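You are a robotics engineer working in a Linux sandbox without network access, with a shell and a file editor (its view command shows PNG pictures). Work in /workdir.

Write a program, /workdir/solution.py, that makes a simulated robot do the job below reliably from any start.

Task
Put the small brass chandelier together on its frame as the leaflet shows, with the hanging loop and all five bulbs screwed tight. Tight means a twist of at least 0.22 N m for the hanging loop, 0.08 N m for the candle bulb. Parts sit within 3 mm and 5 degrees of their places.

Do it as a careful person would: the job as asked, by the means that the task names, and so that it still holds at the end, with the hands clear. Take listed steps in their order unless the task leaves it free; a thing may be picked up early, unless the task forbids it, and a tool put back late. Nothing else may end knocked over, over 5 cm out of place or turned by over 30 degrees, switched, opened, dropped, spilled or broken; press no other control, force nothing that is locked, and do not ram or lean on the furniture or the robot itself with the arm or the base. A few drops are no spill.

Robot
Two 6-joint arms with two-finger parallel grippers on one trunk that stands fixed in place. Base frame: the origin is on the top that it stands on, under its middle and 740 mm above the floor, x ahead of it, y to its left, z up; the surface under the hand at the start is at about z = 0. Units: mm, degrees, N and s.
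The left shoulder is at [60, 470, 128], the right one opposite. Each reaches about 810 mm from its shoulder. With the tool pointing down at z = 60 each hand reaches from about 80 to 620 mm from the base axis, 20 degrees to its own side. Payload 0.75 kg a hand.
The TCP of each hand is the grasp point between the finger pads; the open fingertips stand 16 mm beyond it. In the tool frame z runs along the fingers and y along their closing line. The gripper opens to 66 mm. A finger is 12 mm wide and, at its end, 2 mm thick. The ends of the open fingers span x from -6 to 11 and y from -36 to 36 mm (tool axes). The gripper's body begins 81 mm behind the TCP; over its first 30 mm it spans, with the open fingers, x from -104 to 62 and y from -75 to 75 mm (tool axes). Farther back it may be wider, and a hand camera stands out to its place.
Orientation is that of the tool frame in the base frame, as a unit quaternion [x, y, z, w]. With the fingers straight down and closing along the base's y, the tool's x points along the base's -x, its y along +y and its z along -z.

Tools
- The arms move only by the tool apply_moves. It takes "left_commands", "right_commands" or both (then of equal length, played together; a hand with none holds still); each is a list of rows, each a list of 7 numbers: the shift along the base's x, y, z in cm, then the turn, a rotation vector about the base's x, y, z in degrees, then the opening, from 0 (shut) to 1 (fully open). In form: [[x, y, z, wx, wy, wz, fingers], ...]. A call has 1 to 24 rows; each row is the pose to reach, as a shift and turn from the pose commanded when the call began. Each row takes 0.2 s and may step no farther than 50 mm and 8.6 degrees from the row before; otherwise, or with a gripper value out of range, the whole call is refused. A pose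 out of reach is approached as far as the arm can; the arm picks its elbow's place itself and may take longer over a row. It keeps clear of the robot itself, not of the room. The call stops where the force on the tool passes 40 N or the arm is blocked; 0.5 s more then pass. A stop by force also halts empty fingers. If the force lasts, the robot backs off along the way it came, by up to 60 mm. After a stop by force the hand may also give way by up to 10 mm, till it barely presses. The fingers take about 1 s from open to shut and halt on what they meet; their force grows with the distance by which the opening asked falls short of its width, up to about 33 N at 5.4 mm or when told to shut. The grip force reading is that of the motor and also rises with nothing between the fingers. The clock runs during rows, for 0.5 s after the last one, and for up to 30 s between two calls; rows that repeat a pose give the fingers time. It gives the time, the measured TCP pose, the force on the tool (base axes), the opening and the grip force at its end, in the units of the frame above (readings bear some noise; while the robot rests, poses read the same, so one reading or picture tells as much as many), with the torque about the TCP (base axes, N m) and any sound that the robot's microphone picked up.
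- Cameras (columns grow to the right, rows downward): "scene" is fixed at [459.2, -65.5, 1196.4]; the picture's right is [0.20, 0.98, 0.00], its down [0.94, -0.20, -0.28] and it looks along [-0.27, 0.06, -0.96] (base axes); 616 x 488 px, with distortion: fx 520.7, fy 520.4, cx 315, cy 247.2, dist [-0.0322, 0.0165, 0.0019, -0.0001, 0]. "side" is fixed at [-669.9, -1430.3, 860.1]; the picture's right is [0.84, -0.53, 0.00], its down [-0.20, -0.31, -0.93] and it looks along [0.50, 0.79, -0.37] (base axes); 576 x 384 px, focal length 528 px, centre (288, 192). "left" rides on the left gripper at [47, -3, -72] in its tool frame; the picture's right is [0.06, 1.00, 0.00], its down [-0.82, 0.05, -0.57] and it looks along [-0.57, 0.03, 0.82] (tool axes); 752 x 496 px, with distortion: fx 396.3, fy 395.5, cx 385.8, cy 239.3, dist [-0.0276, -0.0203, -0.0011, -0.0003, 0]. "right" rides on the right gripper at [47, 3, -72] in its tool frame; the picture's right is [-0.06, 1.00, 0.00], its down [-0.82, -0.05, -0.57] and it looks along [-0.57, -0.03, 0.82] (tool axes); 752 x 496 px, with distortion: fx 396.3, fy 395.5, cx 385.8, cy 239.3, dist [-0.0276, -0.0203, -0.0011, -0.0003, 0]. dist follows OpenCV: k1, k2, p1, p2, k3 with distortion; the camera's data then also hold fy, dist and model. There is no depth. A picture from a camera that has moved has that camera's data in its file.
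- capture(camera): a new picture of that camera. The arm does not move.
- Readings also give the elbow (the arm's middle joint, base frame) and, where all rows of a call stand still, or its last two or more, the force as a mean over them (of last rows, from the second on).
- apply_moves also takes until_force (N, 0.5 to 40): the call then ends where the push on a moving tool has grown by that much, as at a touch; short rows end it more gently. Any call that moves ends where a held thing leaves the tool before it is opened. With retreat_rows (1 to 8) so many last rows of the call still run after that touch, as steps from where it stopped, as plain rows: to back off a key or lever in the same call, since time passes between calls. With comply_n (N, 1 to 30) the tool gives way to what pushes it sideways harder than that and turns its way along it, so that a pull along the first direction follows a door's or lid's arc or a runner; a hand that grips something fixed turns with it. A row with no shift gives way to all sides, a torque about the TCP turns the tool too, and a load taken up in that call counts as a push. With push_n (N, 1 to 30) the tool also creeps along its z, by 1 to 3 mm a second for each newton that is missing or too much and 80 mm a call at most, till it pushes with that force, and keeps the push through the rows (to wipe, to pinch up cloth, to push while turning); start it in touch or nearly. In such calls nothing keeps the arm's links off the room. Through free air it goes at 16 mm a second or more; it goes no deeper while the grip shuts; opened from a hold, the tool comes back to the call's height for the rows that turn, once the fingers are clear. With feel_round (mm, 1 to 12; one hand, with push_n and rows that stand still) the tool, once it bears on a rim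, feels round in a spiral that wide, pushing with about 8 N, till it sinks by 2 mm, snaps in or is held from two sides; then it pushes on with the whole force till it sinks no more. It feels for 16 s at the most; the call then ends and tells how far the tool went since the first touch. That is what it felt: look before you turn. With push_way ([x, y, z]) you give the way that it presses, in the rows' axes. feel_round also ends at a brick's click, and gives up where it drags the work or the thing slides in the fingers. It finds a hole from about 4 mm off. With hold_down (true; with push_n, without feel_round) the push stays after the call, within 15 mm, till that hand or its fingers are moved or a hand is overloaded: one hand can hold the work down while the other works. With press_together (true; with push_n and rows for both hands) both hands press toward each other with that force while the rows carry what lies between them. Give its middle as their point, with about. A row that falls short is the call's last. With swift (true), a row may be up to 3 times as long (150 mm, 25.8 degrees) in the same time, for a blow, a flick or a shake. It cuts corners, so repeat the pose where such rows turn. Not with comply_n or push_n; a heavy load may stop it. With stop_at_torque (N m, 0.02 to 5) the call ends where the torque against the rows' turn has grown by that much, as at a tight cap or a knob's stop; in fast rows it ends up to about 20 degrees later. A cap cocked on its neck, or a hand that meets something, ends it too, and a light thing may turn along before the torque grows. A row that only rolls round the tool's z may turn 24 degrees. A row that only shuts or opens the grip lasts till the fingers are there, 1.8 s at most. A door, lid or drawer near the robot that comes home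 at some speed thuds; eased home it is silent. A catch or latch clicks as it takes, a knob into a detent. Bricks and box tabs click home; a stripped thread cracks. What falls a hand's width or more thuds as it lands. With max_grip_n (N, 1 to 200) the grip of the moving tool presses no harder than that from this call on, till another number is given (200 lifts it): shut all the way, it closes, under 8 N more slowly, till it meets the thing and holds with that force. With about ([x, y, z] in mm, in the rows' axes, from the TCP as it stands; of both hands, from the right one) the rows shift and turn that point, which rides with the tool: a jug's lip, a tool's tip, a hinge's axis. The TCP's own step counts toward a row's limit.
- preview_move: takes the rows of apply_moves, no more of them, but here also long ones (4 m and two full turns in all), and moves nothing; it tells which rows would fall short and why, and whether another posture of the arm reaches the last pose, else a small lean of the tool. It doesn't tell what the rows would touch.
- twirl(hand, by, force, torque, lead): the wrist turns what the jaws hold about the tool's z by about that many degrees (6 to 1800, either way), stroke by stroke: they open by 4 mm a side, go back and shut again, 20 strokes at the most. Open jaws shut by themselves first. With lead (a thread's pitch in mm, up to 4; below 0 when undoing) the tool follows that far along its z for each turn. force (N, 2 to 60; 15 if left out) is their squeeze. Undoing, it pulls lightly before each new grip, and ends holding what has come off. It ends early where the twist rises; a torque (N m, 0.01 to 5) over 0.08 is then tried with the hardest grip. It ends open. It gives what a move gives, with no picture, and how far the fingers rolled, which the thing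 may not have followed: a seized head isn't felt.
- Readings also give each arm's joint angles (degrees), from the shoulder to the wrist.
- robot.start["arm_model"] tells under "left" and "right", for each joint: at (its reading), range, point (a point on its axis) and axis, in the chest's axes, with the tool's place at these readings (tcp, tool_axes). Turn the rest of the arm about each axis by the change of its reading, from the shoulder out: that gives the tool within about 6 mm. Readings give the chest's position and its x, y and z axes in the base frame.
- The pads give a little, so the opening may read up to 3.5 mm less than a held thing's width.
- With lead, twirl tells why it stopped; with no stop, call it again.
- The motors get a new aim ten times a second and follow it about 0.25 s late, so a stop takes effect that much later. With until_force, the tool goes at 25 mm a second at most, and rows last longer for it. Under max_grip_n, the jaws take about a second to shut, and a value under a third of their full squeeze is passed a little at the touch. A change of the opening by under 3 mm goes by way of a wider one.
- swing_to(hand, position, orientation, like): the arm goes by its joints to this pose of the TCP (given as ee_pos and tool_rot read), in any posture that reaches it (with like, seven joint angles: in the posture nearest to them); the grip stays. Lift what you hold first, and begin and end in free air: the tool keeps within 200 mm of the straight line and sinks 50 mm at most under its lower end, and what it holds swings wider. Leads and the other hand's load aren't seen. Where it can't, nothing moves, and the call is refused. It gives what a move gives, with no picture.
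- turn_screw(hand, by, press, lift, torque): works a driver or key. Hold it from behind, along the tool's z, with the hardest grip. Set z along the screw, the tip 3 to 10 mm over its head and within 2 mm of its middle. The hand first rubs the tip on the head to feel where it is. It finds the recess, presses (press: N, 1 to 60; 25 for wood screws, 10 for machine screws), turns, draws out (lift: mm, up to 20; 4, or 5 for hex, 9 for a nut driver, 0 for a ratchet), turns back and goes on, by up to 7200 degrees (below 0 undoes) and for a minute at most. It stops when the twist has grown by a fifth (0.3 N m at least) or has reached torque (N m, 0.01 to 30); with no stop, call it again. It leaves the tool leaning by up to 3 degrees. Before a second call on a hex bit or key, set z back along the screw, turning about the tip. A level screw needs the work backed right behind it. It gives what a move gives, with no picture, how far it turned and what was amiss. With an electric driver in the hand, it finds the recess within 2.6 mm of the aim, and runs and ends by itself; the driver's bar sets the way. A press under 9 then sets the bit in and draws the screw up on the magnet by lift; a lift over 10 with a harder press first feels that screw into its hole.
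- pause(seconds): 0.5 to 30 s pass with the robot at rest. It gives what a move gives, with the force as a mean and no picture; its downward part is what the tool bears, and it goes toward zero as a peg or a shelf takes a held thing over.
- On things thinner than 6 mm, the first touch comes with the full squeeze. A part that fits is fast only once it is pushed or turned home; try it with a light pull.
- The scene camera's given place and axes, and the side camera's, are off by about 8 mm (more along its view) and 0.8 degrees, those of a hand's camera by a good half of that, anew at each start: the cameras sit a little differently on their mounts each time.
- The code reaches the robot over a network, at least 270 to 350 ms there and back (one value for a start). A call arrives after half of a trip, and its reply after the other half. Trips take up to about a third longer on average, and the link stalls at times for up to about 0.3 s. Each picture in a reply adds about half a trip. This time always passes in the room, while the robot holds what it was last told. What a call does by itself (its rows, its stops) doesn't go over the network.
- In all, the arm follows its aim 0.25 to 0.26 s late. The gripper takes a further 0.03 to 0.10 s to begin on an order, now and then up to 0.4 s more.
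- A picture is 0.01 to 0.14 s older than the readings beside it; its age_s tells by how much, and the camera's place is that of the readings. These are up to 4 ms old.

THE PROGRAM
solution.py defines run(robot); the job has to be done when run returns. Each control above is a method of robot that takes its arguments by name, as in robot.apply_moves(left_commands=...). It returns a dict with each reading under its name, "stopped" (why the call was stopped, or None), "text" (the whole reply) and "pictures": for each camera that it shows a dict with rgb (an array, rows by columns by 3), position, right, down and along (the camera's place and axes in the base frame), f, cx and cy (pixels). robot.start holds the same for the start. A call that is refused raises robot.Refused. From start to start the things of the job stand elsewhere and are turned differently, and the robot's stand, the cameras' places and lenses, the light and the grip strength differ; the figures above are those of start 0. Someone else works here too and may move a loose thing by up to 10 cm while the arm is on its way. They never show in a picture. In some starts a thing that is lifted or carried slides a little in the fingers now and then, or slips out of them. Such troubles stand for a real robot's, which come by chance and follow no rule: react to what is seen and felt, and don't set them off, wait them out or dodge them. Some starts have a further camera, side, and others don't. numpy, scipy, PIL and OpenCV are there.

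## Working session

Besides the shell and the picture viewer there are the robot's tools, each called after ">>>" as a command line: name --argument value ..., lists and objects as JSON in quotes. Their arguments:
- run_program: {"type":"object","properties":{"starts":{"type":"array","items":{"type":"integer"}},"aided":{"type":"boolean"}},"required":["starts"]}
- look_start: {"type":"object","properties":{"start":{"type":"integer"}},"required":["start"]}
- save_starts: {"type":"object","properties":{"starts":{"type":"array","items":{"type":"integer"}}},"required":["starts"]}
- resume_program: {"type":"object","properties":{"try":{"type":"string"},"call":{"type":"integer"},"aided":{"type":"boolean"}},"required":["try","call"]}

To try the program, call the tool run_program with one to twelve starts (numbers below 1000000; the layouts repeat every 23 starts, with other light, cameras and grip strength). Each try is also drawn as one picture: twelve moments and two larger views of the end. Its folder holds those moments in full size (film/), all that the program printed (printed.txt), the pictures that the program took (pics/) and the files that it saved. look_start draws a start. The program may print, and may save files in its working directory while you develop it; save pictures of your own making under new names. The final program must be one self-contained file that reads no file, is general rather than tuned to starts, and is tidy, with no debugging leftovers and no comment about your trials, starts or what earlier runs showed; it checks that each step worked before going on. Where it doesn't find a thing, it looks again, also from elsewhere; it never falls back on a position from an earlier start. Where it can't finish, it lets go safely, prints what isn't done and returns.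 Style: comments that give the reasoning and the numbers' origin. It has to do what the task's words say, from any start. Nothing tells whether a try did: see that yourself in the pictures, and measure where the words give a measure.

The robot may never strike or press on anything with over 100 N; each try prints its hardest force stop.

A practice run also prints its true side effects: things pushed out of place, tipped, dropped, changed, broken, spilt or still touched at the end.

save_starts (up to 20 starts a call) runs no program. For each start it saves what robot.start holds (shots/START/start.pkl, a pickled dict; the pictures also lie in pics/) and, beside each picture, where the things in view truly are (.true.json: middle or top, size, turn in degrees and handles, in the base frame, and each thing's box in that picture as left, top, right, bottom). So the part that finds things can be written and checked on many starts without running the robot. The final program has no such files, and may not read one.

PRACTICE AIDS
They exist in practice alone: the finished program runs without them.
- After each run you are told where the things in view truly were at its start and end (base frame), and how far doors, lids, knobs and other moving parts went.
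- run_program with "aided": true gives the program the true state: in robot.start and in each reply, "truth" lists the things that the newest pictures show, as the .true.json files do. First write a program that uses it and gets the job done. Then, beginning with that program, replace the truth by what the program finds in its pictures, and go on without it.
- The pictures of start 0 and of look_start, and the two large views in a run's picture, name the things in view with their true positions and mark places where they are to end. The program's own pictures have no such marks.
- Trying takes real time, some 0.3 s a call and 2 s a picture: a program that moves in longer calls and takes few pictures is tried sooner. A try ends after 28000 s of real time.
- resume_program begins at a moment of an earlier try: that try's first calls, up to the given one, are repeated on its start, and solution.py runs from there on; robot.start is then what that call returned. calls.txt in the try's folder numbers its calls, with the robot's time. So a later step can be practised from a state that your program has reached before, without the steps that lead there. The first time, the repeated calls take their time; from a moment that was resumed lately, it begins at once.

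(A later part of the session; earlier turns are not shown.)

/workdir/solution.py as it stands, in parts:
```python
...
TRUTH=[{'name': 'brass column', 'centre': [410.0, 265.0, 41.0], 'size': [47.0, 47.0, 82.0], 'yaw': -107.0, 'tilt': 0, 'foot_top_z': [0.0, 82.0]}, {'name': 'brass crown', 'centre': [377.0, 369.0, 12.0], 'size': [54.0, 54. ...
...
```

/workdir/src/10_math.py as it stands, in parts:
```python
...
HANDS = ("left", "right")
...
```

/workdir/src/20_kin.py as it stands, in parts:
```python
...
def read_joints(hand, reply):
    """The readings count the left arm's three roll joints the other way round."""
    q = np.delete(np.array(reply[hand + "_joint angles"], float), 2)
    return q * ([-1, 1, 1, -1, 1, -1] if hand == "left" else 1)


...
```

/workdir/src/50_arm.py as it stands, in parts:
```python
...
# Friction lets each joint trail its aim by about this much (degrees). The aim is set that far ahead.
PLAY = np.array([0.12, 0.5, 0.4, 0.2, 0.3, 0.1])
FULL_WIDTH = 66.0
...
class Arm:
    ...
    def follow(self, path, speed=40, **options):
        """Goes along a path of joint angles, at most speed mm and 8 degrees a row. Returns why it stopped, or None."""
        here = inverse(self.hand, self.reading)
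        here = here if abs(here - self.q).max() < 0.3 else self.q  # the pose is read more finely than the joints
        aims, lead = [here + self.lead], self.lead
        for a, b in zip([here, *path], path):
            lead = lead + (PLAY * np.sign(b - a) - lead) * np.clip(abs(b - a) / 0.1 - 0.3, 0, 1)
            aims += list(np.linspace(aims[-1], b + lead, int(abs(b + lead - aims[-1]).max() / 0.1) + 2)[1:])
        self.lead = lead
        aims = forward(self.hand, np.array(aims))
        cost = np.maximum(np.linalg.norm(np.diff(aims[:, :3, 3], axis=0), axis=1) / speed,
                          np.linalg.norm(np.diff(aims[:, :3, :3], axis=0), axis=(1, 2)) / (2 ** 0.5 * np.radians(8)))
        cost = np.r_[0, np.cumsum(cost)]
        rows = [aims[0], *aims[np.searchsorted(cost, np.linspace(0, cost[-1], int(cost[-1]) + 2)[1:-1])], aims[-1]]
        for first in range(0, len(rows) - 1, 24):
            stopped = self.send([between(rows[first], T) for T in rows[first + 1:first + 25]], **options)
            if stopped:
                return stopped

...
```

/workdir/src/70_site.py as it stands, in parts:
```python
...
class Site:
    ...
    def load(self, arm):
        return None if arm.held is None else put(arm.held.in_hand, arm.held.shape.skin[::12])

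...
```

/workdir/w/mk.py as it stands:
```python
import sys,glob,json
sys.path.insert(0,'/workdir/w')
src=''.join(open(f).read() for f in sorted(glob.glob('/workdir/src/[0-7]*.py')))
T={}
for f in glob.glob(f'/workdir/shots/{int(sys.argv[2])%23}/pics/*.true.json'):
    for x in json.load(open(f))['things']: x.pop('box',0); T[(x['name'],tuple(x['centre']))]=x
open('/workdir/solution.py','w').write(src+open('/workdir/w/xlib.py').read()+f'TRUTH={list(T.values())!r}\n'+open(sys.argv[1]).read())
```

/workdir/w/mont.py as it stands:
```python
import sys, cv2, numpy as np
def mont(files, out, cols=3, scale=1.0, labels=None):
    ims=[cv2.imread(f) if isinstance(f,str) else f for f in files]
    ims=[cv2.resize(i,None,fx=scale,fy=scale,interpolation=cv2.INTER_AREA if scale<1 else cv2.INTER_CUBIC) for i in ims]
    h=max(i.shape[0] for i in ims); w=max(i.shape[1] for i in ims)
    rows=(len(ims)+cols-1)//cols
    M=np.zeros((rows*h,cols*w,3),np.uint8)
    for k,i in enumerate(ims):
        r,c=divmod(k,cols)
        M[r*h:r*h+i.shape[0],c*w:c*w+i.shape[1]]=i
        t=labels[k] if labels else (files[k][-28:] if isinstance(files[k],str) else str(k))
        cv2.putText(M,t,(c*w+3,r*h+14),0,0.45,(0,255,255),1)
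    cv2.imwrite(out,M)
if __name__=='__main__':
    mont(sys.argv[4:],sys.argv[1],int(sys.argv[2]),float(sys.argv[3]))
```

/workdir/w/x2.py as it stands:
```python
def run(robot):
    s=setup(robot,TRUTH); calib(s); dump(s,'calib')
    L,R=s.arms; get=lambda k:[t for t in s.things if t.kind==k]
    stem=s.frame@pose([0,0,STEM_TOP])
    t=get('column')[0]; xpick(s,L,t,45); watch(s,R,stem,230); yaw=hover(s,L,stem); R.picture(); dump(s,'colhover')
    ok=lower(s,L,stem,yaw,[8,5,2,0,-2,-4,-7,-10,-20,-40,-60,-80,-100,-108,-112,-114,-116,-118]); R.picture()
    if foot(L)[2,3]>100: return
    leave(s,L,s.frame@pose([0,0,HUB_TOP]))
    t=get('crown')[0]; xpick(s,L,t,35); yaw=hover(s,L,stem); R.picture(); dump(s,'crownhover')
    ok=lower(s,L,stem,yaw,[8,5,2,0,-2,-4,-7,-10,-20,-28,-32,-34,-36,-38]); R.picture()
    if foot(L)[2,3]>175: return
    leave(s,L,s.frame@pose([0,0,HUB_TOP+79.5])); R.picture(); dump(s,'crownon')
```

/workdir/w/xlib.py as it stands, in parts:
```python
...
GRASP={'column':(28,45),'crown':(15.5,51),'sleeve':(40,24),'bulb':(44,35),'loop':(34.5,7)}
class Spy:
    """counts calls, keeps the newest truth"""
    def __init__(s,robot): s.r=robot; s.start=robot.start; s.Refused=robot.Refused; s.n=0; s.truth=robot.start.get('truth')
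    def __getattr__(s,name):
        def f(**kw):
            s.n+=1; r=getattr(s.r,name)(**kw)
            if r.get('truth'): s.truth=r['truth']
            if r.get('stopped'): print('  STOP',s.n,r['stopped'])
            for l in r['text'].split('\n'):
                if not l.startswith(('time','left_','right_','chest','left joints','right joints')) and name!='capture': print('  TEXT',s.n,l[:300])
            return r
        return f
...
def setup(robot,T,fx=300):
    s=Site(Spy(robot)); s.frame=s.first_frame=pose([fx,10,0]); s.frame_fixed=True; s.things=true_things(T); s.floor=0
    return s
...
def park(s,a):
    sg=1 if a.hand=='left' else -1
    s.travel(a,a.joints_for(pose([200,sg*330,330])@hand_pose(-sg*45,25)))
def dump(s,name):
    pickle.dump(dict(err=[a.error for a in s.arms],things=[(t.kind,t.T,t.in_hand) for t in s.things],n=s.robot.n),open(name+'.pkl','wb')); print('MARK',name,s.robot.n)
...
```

>>> run_program --starts '[14]' --aided true

```text
start 14: the program crashed; ended at 73 s after 22 calls; force stops 0; side effects: none; picture: runs/010_start14/film.png
truly, at the start (base frame, mm): brass column middle [410.0, 265.0, 41.0], turned -107.0 degrees; brass crown middle [377.0, 369.0, 12.0], turned -84.0 degrees; candle sleeve middle [89.0, 329.0, 29.0], turned -114.0 degrees; candle sleeve middle [58.0, 274.0, 29.0], turned -95.0 degrees; candle sleeve middle [210.0, 189.0, 29.0], turned -130.0 degrees; candle sleeve middle [233.0, 350.0, 29.0], turned -104.0 degrees; candle sleeve middle [271.0, 223.0, 29.0], turned -122.0 degrees; hanging loop middle [311.0, 449.0, 27.0], turned -124.0 degrees; candle bulb middle [295.0, -214.0, 52.0], turned -117.0 degrees; candle bulb middle [265.0, -273.0, 52.0], turned -117.0 degrees;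 candle bulb middle [235.0, -332.0, 52.0], turned -117.0 degrees; candle bulb middle [339.0, -273.0, 52.0], turned -117.0 degrees; candle bulb middle [309.0, -332.0, 52.0], turned -117.0 degrees; bulb holder middle [295.0, -288.0, 11.0], turned -117.0 degrees; leaflet middle [547.0, -206.0, 133.0], turned -87.0 degrees
truly, at the end (base frame, mm): brass column middle [410.0, 265.0, 41.0], turned -107.0 degrees; brass crown middle [377.0, 369.0, 12.0], turned -84.0 degrees; candle sleeve middle [89.0, 329.0, 29.0], turned -114.0 degrees; candle sleeve middle [58.0, 274.0, 29.0], turned -95.0 degrees; candle sleeve middle [210.0, 189.0, 29.0], turned -130.0 degrees; candle sleeve middle [233.0, 350.0, 29.0], turned -104.0 degrees; candle sleeve middle [271.0, 223.0, 29.0], turned -122.0 degrees; hanging loop middle [311.0, 449.0, 27.0], turned -124.0 degrees; candle bulb middle [295.0, -214.0, 52.0], turned -117.0 degrees; candle bulb middle [265.0, -273.0, 52.0], turned -117.0 degrees; candle bulb middle [235.0, -332.0, 52.0], turned -117.0 degrees; candle bulb middle [339.0, -273.0, 52.0], turned -117.0 degrees; candle bulb middle [309.0, -332.0, 52.0], turned -117.0 degrees; leaflet middle [547.0, -206.0, 133.0], turned -87.0 degrees; bulb holder middle [295.0, -288.0, 11.0], turned -117.0 degrees
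left [True, True, True, True, True, True] [-2.95, 1.46, -1.78, -0.2, -0.29, 0.64, 0.36, -0.14, -2.25, -0.53, 2.94, 3.33, 3.98, -2.76, 0.18, -0.36, 0.03]
  TEXT 19 right hand out of reach, approached as far as the arm can: row 11 (row 11: the arm is stretched; short by 11.0 mm and 4.0 degrees)
  TEXT 21 right hand out of reach, approached as far as the arm can: row 12 (row 12: the arm is stretched; short by 10.0 mm and 4.0 degrees)
Traceback (most recent call last):
  File "solution.py", line 948, in run
    s=setup(robot,TRUTH); calib(s); dump(s,'calib')
                          ~~~~~^^^
  File "solution.py", line 885, in calib
    P=s.learn_arm(a,6); print(a.hand,[p.sighted for p in P],a.error.round(2).tolist()); park(s,a)
  File "solution.py", line 851, in learn_arm
    self.travel(arm, used[-1])
    ~~~~~~~~~~~^^^^^^^^^^^^^^^
  File "solution.py", line 743, in travel
    raise Trouble(f"the {arm.hand} arm does not get where it should")
<run_path>.Trouble: the right arm does not get where it should
```

```bash
cd /workdir; ls runs/010_start14 runs/010_start14/pics; tail -8 runs/010_start14/calls.txt | cut -c1-400; python3 - <<'E'
s=open('/workdir/w/xlib.py').read()
s=s.replace("s.n=0; s.truth","s.n=0; s.log=LOG; s.truth")
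s=s.replace("            if r.get('truth')","            s.log.append(dict(n=s.n,name=name,kw=kw,r={k:v for k,v in r.items() if k!='pictures'}))\n            if r.get('truth')")
s=s.replace("class Spy:","LOG=[]\ndef run(robot):\n    try: xrun(robot)\n    finally: pickle.dump(LOG,open('log.pkl','wb'))\nclass Spy:")
open('/workdir/w/xlib.py','w').write(s)
E
sed -i 's/^def run(/def xrun(/' w/x2.py; cat > w/x3.py <<'E'
def xrun(robot):
    s=setup(robot,TRUTH); a=s.right; o=a.follow
    def f(path,**k):
        r=o(path,**k); print('goal',path[-1],'got',a.q,'lead',a.lead,a.force,a.moment); return r
    a.follow=f; park(s,s.left)
    for j3 in (60,40,30,24,30,24,20,16,30,60):
        q=np.array([30,45-j3*.6,j3,10,100,20.]); a.follow([q]); a.follow([q])
    for j5 in (110,118,122,125,110,60,30,20,10,30):
        q=np.array([30,-10,60,10,j5,20.]); a.follow([q]); a.follow([q])
E
python3 w/mk.py w/x3.py 14
```

```text
runs/010_start14:
calls.txt
film
film.png
pics
printed.txt
solution.py

runs/010_start14/pics:
000_left.json
000_left.png
000_right.json
000_right.png
000_scene.json
000_scene.png
000_side.json
000_side.png
006_left.json
006_left.png
011_left.json
011_left.png
014_left.json
014_left.png
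016_left.json
016_left.png
019_left.json
019_left.png
022_left.json
022_left.png
026_right.json
026_right.png
15 49.2 s capture
16 56.5 s apply_moves
17 61.0 s apply_moves
18 61.3 s capture
19 66.2 s apply_moves
20 68.2 s apply_moves
21 71.5 s apply_moves
22 73.1 s apply_moves
```

>>> run_program --starts '[14]' --aided true

```text
start 14: the program ran to its end; ended at 54 s after 41 calls; force stops 0; side effects: none; picture: runs/011_start14/film.png
truly, at the start (base frame, mm): brass column middle [410.0, 265.0, 41.0], turned -107.0 degrees; brass crown middle [377.0, 369.0, 12.0], turned -84.0 degrees; candle sleeve middle [89.0, 329.0, 29.0], turned -114.0 degrees; candle sleeve middle [58.0, 274.0, 29.0], turned -95.0 degrees; candle sleeve middle [210.0, 189.0, 29.0], turned -130.0 degrees; candle sleeve middle [233.0, 350.0, 29.0], turned -104.0 degrees; candle sleeve middle [271.0, 223.0, 29.0], turned -122.0 degrees; hanging loop middle [311.0, 449.0, 27.0], turned -124.0 degrees; candle bulb middle [295.0, -214.0, 52.0], turned -117.0 degrees; candle bulb middle [265.0, -273.0, 52.0], turned -117.0 degrees; candle bulb middle [235.0, -332.0, 52.0], turned -117.0 degrees; candle bulb middle [339.0, -273.0, 52.0], turned -117.0 degrees; candle bulb middle [309.0, -332.0, 52.0], turned -117.0 degrees; bulb holder middle [295.0, -288.0, 11.0], turned -117.0 degrees; leaflet middle [547.0, -206.0, 133.0], turned -87.0 degrees
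truly, at the end (base frame, mm): brass column middle [410.0, 265.0, 41.0], turned -107.0 degrees; brass crown middle [377.0, 369.0, 12.0], turned -84.0 degrees; candle sleeve middle [89.0, 329.0, 29.0], turned -114.0 degrees; candle sleeve middle [58.0, 274.0, 29.0], turned -95.0 degrees; candle sleeve middle [210.0, 189.0, 29.0], turned -130.0 degrees; candle sleeve middle [233.0, 350.0, 29.0], turned -104.0 degrees; candle sleeve middle [271.0, 223.0, 29.0], turned -122.0 degrees; hanging loop middle [311.0, 449.0, 27.0], turned -124.0 degrees; candle bulb middle [295.0, -214.0, 52.0], turned -117.0 degrees; candle bulb middle [265.0, -273.0, 52.0], turned -117.0 degrees; candle bulb middle [235.0, -332.0, 52.0], turned -117.0 degrees; candle bulb middle [339.0, -273.0, 52.0], turned -117.0 degrees; candle bulb middle [309.0, -332.0, 52.0], turned -117.0 degrees
al [ 30. -10.  60.  10. 118.  20.] got [ 30.   -9.9  59.9  10.2 118.2  20.1] lead [ 0.1 -0.   0.4  0.2 -0.3 -0.1] [-0.1 -0.7 -0.2] [-0.1  0.1  0. ]
goal [ 30. -10.  60.  10. 122.  20.] got [ 30.   -9.8  60.1  10.1 121.9  20.1] lead [ 0.1 -0.3  0.4 -0.2  0.3 -0.1] [1.  1.3 2.3] [ 0.1 -0.1  0. ]
goal [ 30. -10.  60.  10. 122.  20.] got [ 30.3  -9.8  59.9   9.7 122.5  19.8] lead [ 0.1 -0.5 -0.2 -0.2  0.3 -0.1] [ 1.1  0.2 -1.8] [ 0.1 -0.   0. ]
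goal [ 30. -10.  60.  10. 125.  20.] got [ 29.7 -10.   59.8  10.5 124.9  20. ] lead [-0.1 -0.5  0.3  0.2  0.3  0.1] [1.3 0.7 2.1] [ 0.  -0.1 -0. ]
goal [ 30. -10.  60.  10. 125.  20.] got [ 30.  -10.1  60.2   9.9 125.   20. ] lead [ 0.1 -0.5  0.4 -0.2  0.3  0.1] [2.  0.5 2.2] [ 0.1 -0.   0. ]
goal [ 30. -10.  60.  10. 110.  20.] got [ 30.6  -9.7  58.9   9.5 110.6  20.4] lead [ 0.1 -0.1 -0.4 -0.2 -0.3 -0. ] [-0.3 -1.7 -3. ] [-0.   0.1  0. ]
goal [ 30. -10.  60.  10. 110.  20.] got [ 29.8 -10.   61.   10.1 109.4  20. ] lead [-0.1 -0.5  0.4  0.2 -0.3 -0.1] [2.5 1.8 3.5] [-0.  0. -0.]
goal [ 30. -10.  60.  10.  60.  20.] got [ 29.7 -10.3  61.1  10.7  59.4  19.3] lead [ 0.1 -0.4 -0.4  0.2 -0.3 -0.1] [1.1 1.  1.6] [-0.1  0.  -0. ]
goal [ 30. -10.  60.  10.  60.  20.] got [29.9 -9.8 59.9  9.7 60.2 19.8] lead [ 0.1  0.5 -0.4 -0.2  0.3  0.1] [-1.5 -1.9 -3.1] [ 0.1 -0.1  0. ]
goal [ 30. -10.  60.  10.  30.  20.] got [30.8 -9.6 59.4  8.8 30.3 21.5] lead [ 0.1 -0.5 -0.1  0.2 -0.3  0.1] [1.4 0.5 1.5] [-0.1  0.1 -0. ]
goal [ 30. -10.  60.  10.  30.  20.] got [ 29.7 -10.   60.3  10.5  29.4  19.5] lead [-0.1 -0.5  0.4  0.2 -0.3 -0.1] [1.5 2.2 3.3] [-0.1  0.1  0. ]
goal [ 30. -10.  60.  10.  20.  20.] got [ 30.3 -10.   58.7   8.5  20.7  20.9] lead [ 0.1 -0.4 -0.4 -0.2 -0.3  0.1] [0.6 0.  1.1] [-0.1  0.1 -0. ]
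goal [ 30. -10.  60.  10.  20.  20.] got [ 29.9 -10.   60.5  10.1  19.8  19.9] lead [-0.1 -0.4  0.4  0.2 -0.3 -0.1] [ 0.3 -0.2  0.1] [ 0. -0.  0.]
goal [ 30. -10.  60.  10.  10.  20.] got [ 29.8 -10.   59.5  13.2  10.6  16.7] lead [ 0.  -0.4 -0.4 -0.1 -0.3  0. ] [-1.5 -0.1 -2.3] [-0.1  0.  -0. ]
goal [ 30. -10.  60.  10.  10.  20.] got [ 29.8 -10.   60.2  10.5   9.3  20. ] lead [ 0.1 -0.4  0.4 -0.2 -0.3  0.1] [0.7 0.3 2. ] [-0.   0.1 -0. ]
goal [ 30. -10.  60.  10.  30.  20.] got [ 30.2 -10.   60.2   9.2  30.1  20.8] lead [ 0.1 -0.4 -0.4 -0.2  0.3  0.1] [2.3 0.4 1.7] [ 0.1 -0.1  0. ]
goal [ 30. -10.  60.  10.  30.  20.] got [ 29.8 -10.   60.3  11.2  30.2  18.7] lead [-0.1 -0.3 -0.4  0.2  0.3 -0.1] [ 0.4 -0.6 -0.7] [ 0.  -0.  -0.1]
```

```bash
cd /workdir; head -24 runs/011_start14/printed.txt
```

```text
goal [ 30.   9.  60.  10. 100.  20.] got [ 29.3   9.3  60.1  10.8 100.2  19.9] lead [-0.1 -0.5  0.4  0.2 -0.3 -0.1] [3.7 2.6 2.4] [-0.   0.1  0. ]
goal [ 30.   9.  60.  10. 100.  20.] got [ 30.1   9.3  59.3  10.1 100.2  20.1] lead [ 0.1 -0.5 -0.4 -0.2 -0.3  0.1] [ 0.9  0.3 -0.5] [ 0.1 -0.1  0. ]
goal [ 30.  21.  40.  10. 100.  20.] got [30.3 19.9 42.2  9.9 98.9 19.9] lead [-0.   0.5 -0.4 -0.2 -0.3 -0.1] [-2.7 -2.3 -3.2] [-0.1  0.1  0. ]
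goal [ 30.  21.  40.  10. 100.  20.] got [30.1 20.9 40.1  9.9 99.9 19.9] lead [-0.1  0.5 -0.4  0.2  0.3 -0.1] [-4.  -1.7 -3.7] [-0.  -0.1 -0. ]
goal [ 30.  27.  30.  10. 100.  20.] got [ 29.6  27.2  29.7  10.4 100.8  19.8] lead [-0.1  0.5 -0.4  0.2  0.3  0.1] [-3.6 -0.9 -2.6] [ 0.  -0.1  0. ]
goal [ 30.  27.  30.  10. 100.  20.] got [30.  27.4 29.3  9.9 99.9 19.9] lead [ 0.1 -0.5  0.4 -0.2 -0.3  0.1] [3.  1.7 3.3] [-0.   0.1  0. ]
goal [ 30.   30.6  24.   10.  100.   20. ] got [ 30.1  31.   23.2  10.1 100.5  20.1] lead [ 0.1  0.5 -0.4  0.2  0.3  0.1] [-4.  -0.6 -3.7] [ 0.  -0.  -0.1]
goal [ 30.   30.6  24.   10.  100.   20. ] got [ 30.1  31.5  22.4  10.  100.6  20.4] lead [-0.  -0.5  0.4 -0.1 -0.3 -0. ] [2.8 1.7 2. ] [-0.   0.1  0.1]
goal [ 30.  27.  30.  10. 100.  20.] got [30.  26.9 30.8  9.7 99.5 19.9] lead [-0.1 -0.5  0.4 -0.1 -0.3 -0.1] [5.9 2.1 3.4] [-0.   0.1  0. ]
goal [ 30.  27.  30.  10. 100.  20.] got [ 29.8  26.7  29.6  10.2 100.6  19.7] lead [-0.1  0.4 -0.4  0.2  0.3 -0. ] [-4.2 -2.4 -2.5] [-0.  -0.1 -0.1]
goal [ 30.   30.6  24.   10.  100.   20. ] got [ 30.   31.1  23.3  10.  100.   20.3] lead [ 0.1  0.5 -0.4 -0.2 -0.3  0.1] [-4.  -1.7 -3.4] [ 0. -0.  0.]
goal [ 30.   30.6  24.   10.  100.   20. ] got [ 30.1  31.3  23.8  10.1 100.4  20. ] lead [ 0.1 -0.5  0.4 -0.2 -0.3 -0.1] [4.9 2.6 3.2] [-0.1  0.  -0.1]
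goal [ 30.  33.  20.  10. 100.  20.] got [29.8 32.3 21.1 10.1 99.1 19.5] lead [-0.   0.5 -0.4 -0.2 -0.3 -0.1] [2.1 0.4 0.7] [-0.1  0.1 -0. ]
goal [ 30.  33.  20.  10. 100.  20.] got [ 29.9  32.9  19.4  10.  100.8  20. ] lead [ 0.1  0.5 -0.4 -0.2  0.3  0.1] [-2.1 -1.  -2.1] [ 0. -0. -0.]
goal [ 30.   35.4  16.   10.  100.   20. ] got [30.  34.6 18.3  9.9 98.4 19.9] lead [ 0.1  0.5 -0.4 -0.2 -0.3  0.1] [2.  0.8 1.7] [0.  0.1 0.1]
goal [ 30.   35.4  16.   10.  100.   20. ] got [ 30.   34.9  16.5  10.4 100.2  20.1] lead [ 0.   0.5 -0.4  0.2  0.3  0.1] [-2.7 -0.5 -0.6] [ 0.  -0.1 -0. ]
goal [ 30.  27.  30.  10. 100.  20.] got [30.1 27.7 28.9 10.1 99.9 19.8] lead [ 0.  -0.5  0.4 -0.2 -0.3 -0. ] [4.2 2.2 2.6] [-0.   0.   0.1]
goal [ 30.  27.  30.  10. 100.  20.] got [ 30.1  27.3  30.3   9.6 100.7  20.1] lead [-0.  -0.5  0.4 -0.2  0.3  0.1] [5.3 2.3 3.5] [ 0. -0. -0.]
goal [ 30.   9.  60.  10. 100.  20.] got [ 29.9   8.7  58.9  10.2 100.3  20.3] lead [-0.1 -0.5  0.4  0.2 -0.3 -0. ] [2.8 2.  2.7] [-0.   0.1 -0. ]
goal [ 30.   9.  60.  10. 100.  20.] got [29.8  8.7 60.7 10.2 99.8 19.6] lead [-0.1  0.5  0.4 -0.  -0.3 -0.1] [0.3 0.3 0.4] [-0.   0.1  0. ]
goal [ 30. -10.  60.  10. 110.  20.] got [ 29.9  -9.6  58.    9.9 111.2  20.1] lead [ 0.1 -0.5 -0.4 -0.2  0.3  0.1] [2.1 1.9 2.8] [-0.   0.1  0. ]
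goal [ 30. -10.  60.  10. 110.  20.] got [ 30.  -10.   60.8  10.2 109.4  19.8] lead [ 0.1 -0.5  0.4  0.  -0.3  0.1] [0.5 0.7 1.3] [ 0.1 -0.   0. ]
goal [ 30. -10.  60.  10. 118.  20.] got [ 30.1 -10.   59.1   9.8 118.6  20.2] lead [ 0.1 -0.3 -0.4 -0.2  0.3  0.1] [-1.4 -1.4 -2.4] [ 0.1 -0.1 -0. ]
goal [ 30. -10.  60.  10. 118.  20.] got [ 30.   -9.9  59.9  10.2 118.2  20.1] lead [ 0.1 -0.   0.4  0.2 -0.3 -0.1] [-0.1 -0.7 -0.2] [-0.1  0.1  0. ]
```

```bash
cd /workdir; python3 - <<'E'
s=open('/workdir/src/50_arm.py').read()
s=s.replace("PLAY = np.array([0.12, 0.5, 0.4, 0.2, 0.3, 0.1])","PLAY = np.array([0.06, 0.42, 0.3, 0.1, 0.2, 0.05])")
s=s.replace("np.clip(abs(b - a) / 0.1 - 0.3, 0, 1)","np.clip(abs(b - a) / 0.2 - 0.3, 0, 1)")
open('/workdir/src/50_arm.py','w').write(s)
E
python3 w/mk.py w/x2.py 14
```

```text
(no output)
```

>>> run_program --starts '[14]' --aided true

```text
start 14: the program ran to its end; ended at 138 s after 59 calls; force stops 0; side effects: chand column is still touched; picture: runs/012_start14/film.png
truly, at the start (base frame, mm): brass column middle [410.0, 265.0, 41.0], turned -107.0 degrees; brass crown middle [377.0, 369.0, 12.0], turned -84.0 degrees; candle sleeve middle [89.0, 329.0, 29.0], turned -114.0 degrees; candle sleeve middle [58.0, 274.0, 29.0], turned -95.0 degrees; candle sleeve middle [210.0, 189.0, 29.0], turned -130.0 degrees; candle sleeve middle [233.0, 350.0, 29.0], turned -104.0 degrees; candle sleeve middle [271.0, 223.0, 29.0], turned -122.0 degrees; hanging loop middle [311.0, 449.0, 27.0], turned -124.0 degrees; candle bulb middle [295.0, -214.0, 52.0], turned -117.0 degrees; candle bulb middle [265.0, -273.0, 52.0], turned -117.0 degrees; candle bulb middle [235.0, -332.0, 52.0], turned -117.0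 degrees; candle bulb middle [339.0, -273.0, 52.0], turned -117.0 degrees; candle bulb middle [309.0, -332.0, 52.0], turned -117.0 degrees; bulb holder middle [295.0, -288.0, 11.0], turned -117.0 degrees; leaflet middle [547.0, -206.0, 133.0], turned -87.0 degrees
truly, at the end (base frame, mm): brass column middle [299.0, 8.0, 253.0], turned -124.0 degrees; brass crown middle [377.0, 369.0, 12.0], turned -84.0 degrees; candle sleeve middle [89.0, 329.0, 29.0], turned -114.0 degrees; candle sleeve middle [58.0, 274.0, 29.0], turned -95.0 degrees; candle sleeve middle [210.0, 189.0, 29.0], turned -130.0 degrees; candle sleeve middle [233.0, 350.0, 29.0], turned -104.0 degrees; candle sleeve middle [271.0, 223.0, 29.0], turned -122.0 degrees; hanging loop middle [311.0, 449.0, 27.0], turned -124.0 degrees; candle bulb middle [295.0, -214.0, 52.0], turned -117.0 degrees; candle bulb middle [265.0, -273.0, 52.0], turned -117.0 degrees; candle bulb middle [235.0, -332.0, 52.0], turned -117.0 degrees; candle bulb middle [339.0, -273.0, 52.0], turned -117.0 degrees; candle bulb middle [309.0, -332.0, 52.0], turned -117.0 degrees; leaflet middle [547.0, -206.0, 133.0], turned -87.0 degrees; bulb holder middle [295.0, -288.0, 11.0], turned -117.0 degrees
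left [True, True, True, True, True, True] [-3.59, 0.98, -1.67, -0.22, -0.3, 0.73, 0.45, -0.16, -2.24, -0.55, 2.94, 3.17, 4.12, -3.16, 0.14, -0.31, 0.12]
  TEXT 20 right hand out of reach, approached as far as the arm can: row 8 (row 8: the arm is stretched; short by 11.0 mm and 4.0 degrees)
  TEXT 22 right hand out of reach, approached as far as the arm can: row 14 (row 14: the arm is stretched; short by 10.0 mm and 4.0 degrees)
right [True, True, True, True, True, True] [2.53, 1.24, -2.85, -0.11, 0.56, 0.54, -0.5, -0.23, -1.94, 1.15, 1.87, 2.86, -0.32, -7.22, 0.27, -0.14, 0.0]
MARK calib 33
pick column yaw -50 gap 16.80761184457486
 refit [-0.6  1.6  0.3  0.   0.   0. ] 185 0.8
 at [-0.8 -0.3  0.4 -0.1  0.  -0. ]
 width 43.8 32.2 [ 2.1 -1.2 -0. ]
 lifted 43.8 [ 0.3 -0.4 -3.2]
 inhand 47 [-1.1  1.8  0.3 -1.7  1.5  1.5] 279 0.49 sd [0.1 0.1 0.2 2.2 0.7 2.1]
   est [410.6 268.7  86.8] [-0.5 -2.9] truth [411.0, 266.0, 88.0] 1 -112.0 [47.0, 130.0]
 sighted True
 inhand 50 [ 0.1  0.3 -0.2  0.1 -0.7 -0.2] 277 0.56 sd [0.1 0.2 0.2 2.2 0.7 2.1]
   est [302.5  10.7 261.2] [-0.4  0.1] truth [303.0, 9.0, 263.0] 1 -124.0 [221.0, 305.0]
   hover 56 foot [ 0.7 -1.4 14.3] tilt [-0.2  0.4] F [ 1.6 -1.6 -1.5] M [9. 7. 0.] w 43.8
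MARK colhover 57
   z8 58 foot [-0.6 -1.6 12.1] tilt [-0.2  0.5] F [ 0.7 -1.7 -1.7] M [0. 1. 2.] w 43.8
```

```bash
cd /workdir; cat > w/lg.py <<'E'
from dev import *
np.set_printoptions(precision=1)
L=pickle.load(open(f'runs/{sys.argv[1]}/log.pkl','rb')); a,b=int(sys.argv[2]),int(sys.argv[3])
for e in L:
    if a<=e['n']<=b and e['name']!='capture':
        hs=[h for h in HANDS if h+'_commands' in e['kw'] or e['kw'].get('hand')==h] or HANDS
        for h in hs:
            rows=e['kw'].get(h+'_commands',[[0]*7]); r=e['r']
            print(e['n'],e['name'][:5],h[0],len(rows),np.array(rows[-1])*[10,10,10,1,1,1,66],'q',read_joints(h,r),np.array(r[h+'_ee_pos']),'F',np.array(r[h+'_wrist_force']),(np.array(r[h+'_moment'])*100).round(),r[h+'_grip_width'])
E
python3 w/lg.py 012_start14 17 25;python3 w/lg.py 012_start14 48 59; ls runs/012_start14/pics | grep png | tail -7
```

```text
17 apply l 23 [ -50.9  155.1  -59.5   53.8  -55.3 -160.7   66. ] q [-45.2 -40.8 106.    2.1  92.   -1.6] [205.3 334.2 336. ] F [ 0.8 -1.4  2.1] [8. 4. 0.] 65.9
18 apply r 15 [  -1.   438.3 -159.    21.7   33.8 -104.    66. ] q [ 80.2  46.9  29.5  -9.8  91.  143.3] [194.3 109.8 167.4] F [-0.8 -5.2 -1.7] [ 7. -1. -1.] 65.9
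20 apply r 24 [ 282.1 -290.7  168.5   29.2   42.4 -167.9   66. ] q [ 67.6  45.9  15.7   5.9 113.9  78.1] [246.6  32.8 238.7] F [ 0.2  0.7 -1.2] [ 5. -5. -4.] 65.9
21 apply r 4 [ 30.2 -67.1  19.7  -3.6 -13.2  28.2  66. ] q [65.7 24.  49.6 -4.  99.9 42.8] [273.3 -32.  264.2] F [2.4 4.  1.8] [0. 4. 1.] 65.9
22 apply r 17 [ 235.3 -214.2   82.1  -11.3  -27.9  126.2   66. ] q [ 28.7  36.3  13.4  13.  116.8 -89.3] [ 477.4 -195.9  338.2] F [-0.3 -0.4  0.5] [ 0. -2. -5.] 65.9
23 apply r 4 [ 27.9 -52.2  17.4  -1.2 -13.4  24.4  66. ] q [  21.3   28.5   27.6   14.1  107.3 -124.4] [ 507.4 -246.   344.5] F [5.2 2.2 2.8] [-6.  5.  1.] 65.9
25 apply r 11 [-376.8  115.4   55.7  -20.7  -20.5   11.    66. ] q [ 95.1   4.7  52.3 -33.  117.8 -91.8] [ 125.5 -124.3  410.3] F [-0.8  3.5  2.8] [11.  1.  5.] 65.9
48 apply r 7 [ 59.  262.6 -30.3   5.5  -2.1  17.8  66. ] q [64.1 -1.2 82.2  0.7 69.6 -0.7] [253.6 -66.2 302.5] F [-0.9 -1.8 -1.5] [-9.  3. -5.] 65.9
49 apply l 10 [-107.  -252.6  174.4   -2.3    0.4   -9.5    0. ] q [-62.4   2.8  93.   -0.3  38.7  -2.7] [298.4  13.2 255.2] F [-1.1  2.2 -1.7] [ 9.  6. -2.] 43.8
51 apply l 2 [ -3.2   2.4 -14.4   0.5   0.3   0.    0. ] q [-62.5   2.8  94.8   0.9  36.7  -3.7] [299.3  14.3 245.7] F [ 0.2 -0.4 -0.5] [10.  2.  2.] 43.8
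52 apply l 1 [-4.1  0.4  1.4 -0.1  0.6 -0.3  0. ] q [-62.6   2.8  94.9  -0.3  36.8  -3.2] [295.8  13.2 244.7] F [-0.9 -1.1 -1.1] [-6. -6.  1.] 43.8
53 apply l 1 [ 0.5  1.3  2.8 -0.1 -0.6  0.   0. ] q [-62.6   2.8  95.    0.4  37.1  -3.3] [296.6  14.5 243.2] F [ 1.9 -1.8 -0.3] [7. 8. 0.] 43.8
54 apply l 1 [-0.7 -1.2  4.5 -0.8  0.1  0.   0. ] q [-62.7   2.8  95.    0.3  37.1  -3.4] [296.4  14.5 243.3] F [ 0.3 -1.5 -1.8] [ 4.  1. -2.] 43.8
55 apply l 1 [-0.2 -0.8  3.3 -0.6 -0.2 -0.1  0. ] q [-62.8   2.8  95.    0.3  37.   -3.7] [295.6  14.  243.8] F [-0.2  0.6 -2.7] [ 5. -3. -1.] 43.8
56 apply l 1 [ 0.9 -0.6  3.  -0.3 -0.4 -0.1  0. ] q [-62.8   2.8  94.6   0.6  36.8  -3.9] [296.7  12.6 247.7] F [ 1.6 -1.6 -1.5] [9. 7. 0.] 43.8
58 apply l 2 [-0.7  2.1 -9.3  0.7  0.4 -0.3  0. ] q [-62.8   2.7  95.   -0.   36.3  -3.3] [295.3  12.5 245.4] F [ 0.7 -1.7 -1.7] [0. 1. 2.] 43.8
042_right.png
045_right.png
050_left.png
063_left.png
067_left.png
075_right.png
077_right.png
```

```bash
cd /workdir; ls; ls src w runs; wc -l src/*; cat src/10_math.py src/20_kin.py
```

```text
pics
runs
shots
solution.py
src
start0
w
runs:
003_start0
004_start19
005_start0
006_start16
007_start14
007_start9
009_start14
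010_start14
011_start14
012_start14

src:
10_math.py
20_kin.py
30_shapes.py
40_vision.py
50_arm.py
60_plan.py
70_site.py

w:
P1.pkl
P2.pkl
P_007_start14.pkl
P_007_start9.pkl
a.png
b.png
ba0.py
ba1.py
ba2.py
ba3.py
ba4.py
c.png
dev.py
err1.py
err2.py
explib.py
fake.py
fk0.py
frames.pkl
frames.py
gr.py
lg.py
mk.py
mont.py
o1.txt
o2.txt
rect.py
rect2.py
servo.py
t.py
t2.py
vis.py
x1.py
x1a.py
x2.py
x3.py
xlib.py
   69 src/10_math.py
   61 src/20_kin.py
  168 src/30_shapes.py
  167 src/40_vision.py
  108 src/50_arm.py
  123 src/60_plan.py
  160 src/70_site.py
  856 total
import copy

import numpy as np
import cv2
from scipy.optimize import least_squares
from scipy.sparse.csgraph import dijkstra
from scipy.spatial import ConvexHull, cKDTree
from scipy.spatial.transform import Rotation

HANDS = ("left", "right")
UP = np.array([0.0, 0.0, 1.0])


class Trouble(Exception):
    """A step did not work out."""


# ---------------------------------------------------------------- geometry
# Lengths are in mm and angles in degrees. A pose is a 4 x 4 matrix.

def unit(v):
    return v / np.maximum(np.linalg.norm(v, axis=-1, keepdims=True), 1e-9)


def pose(at=(0, 0, 0), turn=(0, 0, 0)):
    """Pose from a place and a rotation vector."""
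    T = np.eye(4)
    T[:3, :3] = cv2.Rodrigues(np.radians(np.asarray(turn, float)))[0]
    T[:3, 3] = at
    return T


def spin(axis, angle):
    """Turn about x, y or z (axis 0, 1, 2); an array of angles gives an array of poses."""
    angle = np.radians(angle)
    T = np.zeros(np.shape(angle) + (4, 4))
    i, j = (axis + 1) % 3, (axis + 2) % 3
    T[..., axis, axis] = T[..., 3, 3] = 1
    T[..., i, i] = T[..., j, j] = np.cos(angle)
    T[..., j, i] = np.sin(angle)
    T[..., i, j] = -np.sin(angle)
    return T


def inv(T):
    return np.linalg.inv(T)


def put(T, points):
    """Points given in the frame(s) T, in the outer frame."""
    return points @ np.swapaxes(T[..., :3, :3], -1, -2) + T[..., None, :3, 3]


def between(A, B):
    """Shift and rotation vector, in the outer axes, that take pose A to pose B."""
    turn = Rotation.from_matrix(B[:3, :3] @ A[:3, :3].T).as_rotvec(degrees=True)
    return np.r_[B[:3, 3] - A[:3, 3], turn]


def moved(T, step):
    """The pose T after such a shift and turn."""
    out = pose(turn=step[3:]) @ T
    out[:3, 3] = T[:3, 3] + step[:3]
    return out


def angle_between(a, b):
    return np.degrees(np.arccos(np.clip(unit(a) @ unit(b), -1, 1)))


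# -------------------------------------------------------------- kinematics
# Link lengths and joint ranges as robot.start["arm_model"] gives them.

SHOULDER = {"left": np.array([60.0, 470.0, 128.0]), "right": np.array([60.0, -470.0, 128.0])}
ELBOW = np.array([59.5, 0.0, 300.0])
FOREARM, TOOL = 300.0, 199.8
JOINT_AXES = (2, 1, 1, 2, 1, 2)
JOINT_STEPS = [pose(v) for v in ([0, 0, 0], ELBOW, [0, 0, FOREARM], [0, 0, 0], [0, 0, 0], [0, 0, TOOL])]
# The ranges less a few degrees. The elbow stays 12 degrees short of straight (11) and the wrist
# bent by 15, since small errors of the tool grow into large joint moves at those two places.
JOINT_LOW = np.array([-170, -98, 23, -170, 15, -170])
JOINT_HIGH = np.array([170, 67, 172, 170, 123, 170])
NO_ERROR = np.zeros(17)


def links(hand, q, error=NO_ERROR):
    """Poses at shoulder, elbow, wrist (three) and tool for joint angles q (..., 6).

    error: shift (3) and lean (2) of the arm's foot, then the zero error of each joint (6)."""
    T = pose(SHOULDER[hand] + error[:3], [error[3], error[4], 0])
    out = []
    for j in range(6):
        T = T @ spin(JOINT_AXES[j], q[..., j] + error[5 + j]) @ JOINT_STEPS[j]
        out.append(T)
    return out


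def forward(hand, q, error=NO_ERROR):
    return links(hand, q, error)[-1]


def inverse(hand, T, error=NO_ERROR):
    """Joint angles, elbow up, for tool poses T (..., 4, 4). Out of reach, the elbow is straight."""
    T = inv(pose(SHOULDER[hand] + error[:3], [error[3], error[4], 0])) @ T
    x, y, z = np.moveaxis(T[..., :3, 3] - TOOL * T[..., :3, 2], -1, 0)
    upper, crook = np.linalg.norm(ELBOW), np.arctan2(ELBOW[0], ELBOW[2])
    bend = np.arccos(np.clip((x * x + y * y + z * z - upper ** 2 - FOREARM ** 2) / (2 * upper * FOREARM), -1, 1))
    lift = np.arctan2(np.hypot(x, y), z) - np.arctan2(FOREARM * np.sin(bend), upper + FOREARM * np.cos(bend))
    q = np.degrees([np.arctan2(y, x), lift - crook, bend + crook])
    M = np.swapaxes(spin(2, q[0]) @ spin(1, q[1] + q[2]), -1, -2) @ T
    wrist = np.degrees([np.arctan2(M[..., 1, 2], M[..., 0, 2]), np.arccos(np.clip(M[..., 2, 2], -1, 1)),
                        np.arctan2(M[..., 2, 1], -M[..., 2, 0])])
    return np.stack([*q, *wrist], -1) - error[5:11]


def jacobian(hand, q):
    """Shift (mm) and turn (degrees) of the tool for a degree of each joint."""
    T = forward(hand, q)
    return np.array([between(T, U) * 100 for U in forward(hand, q + 0.01 * np.eye(6))]).T


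def read_joints(hand, reply):
    """The readings count the left arm's three roll joints the other way round."""
    q = np.delete(np.array(reply[hand + "_joint angles"], float), 2)
    return q * ([-1, 1, 1, -1, 1, -1] if hand == "left" else 1)


def read_pose(hand, reply):
    return pose(reply[hand + "_ee_pos"], Rotation.from_quat(reply[hand + "_tool_rot"]).as_rotvec(degrees=True))
```

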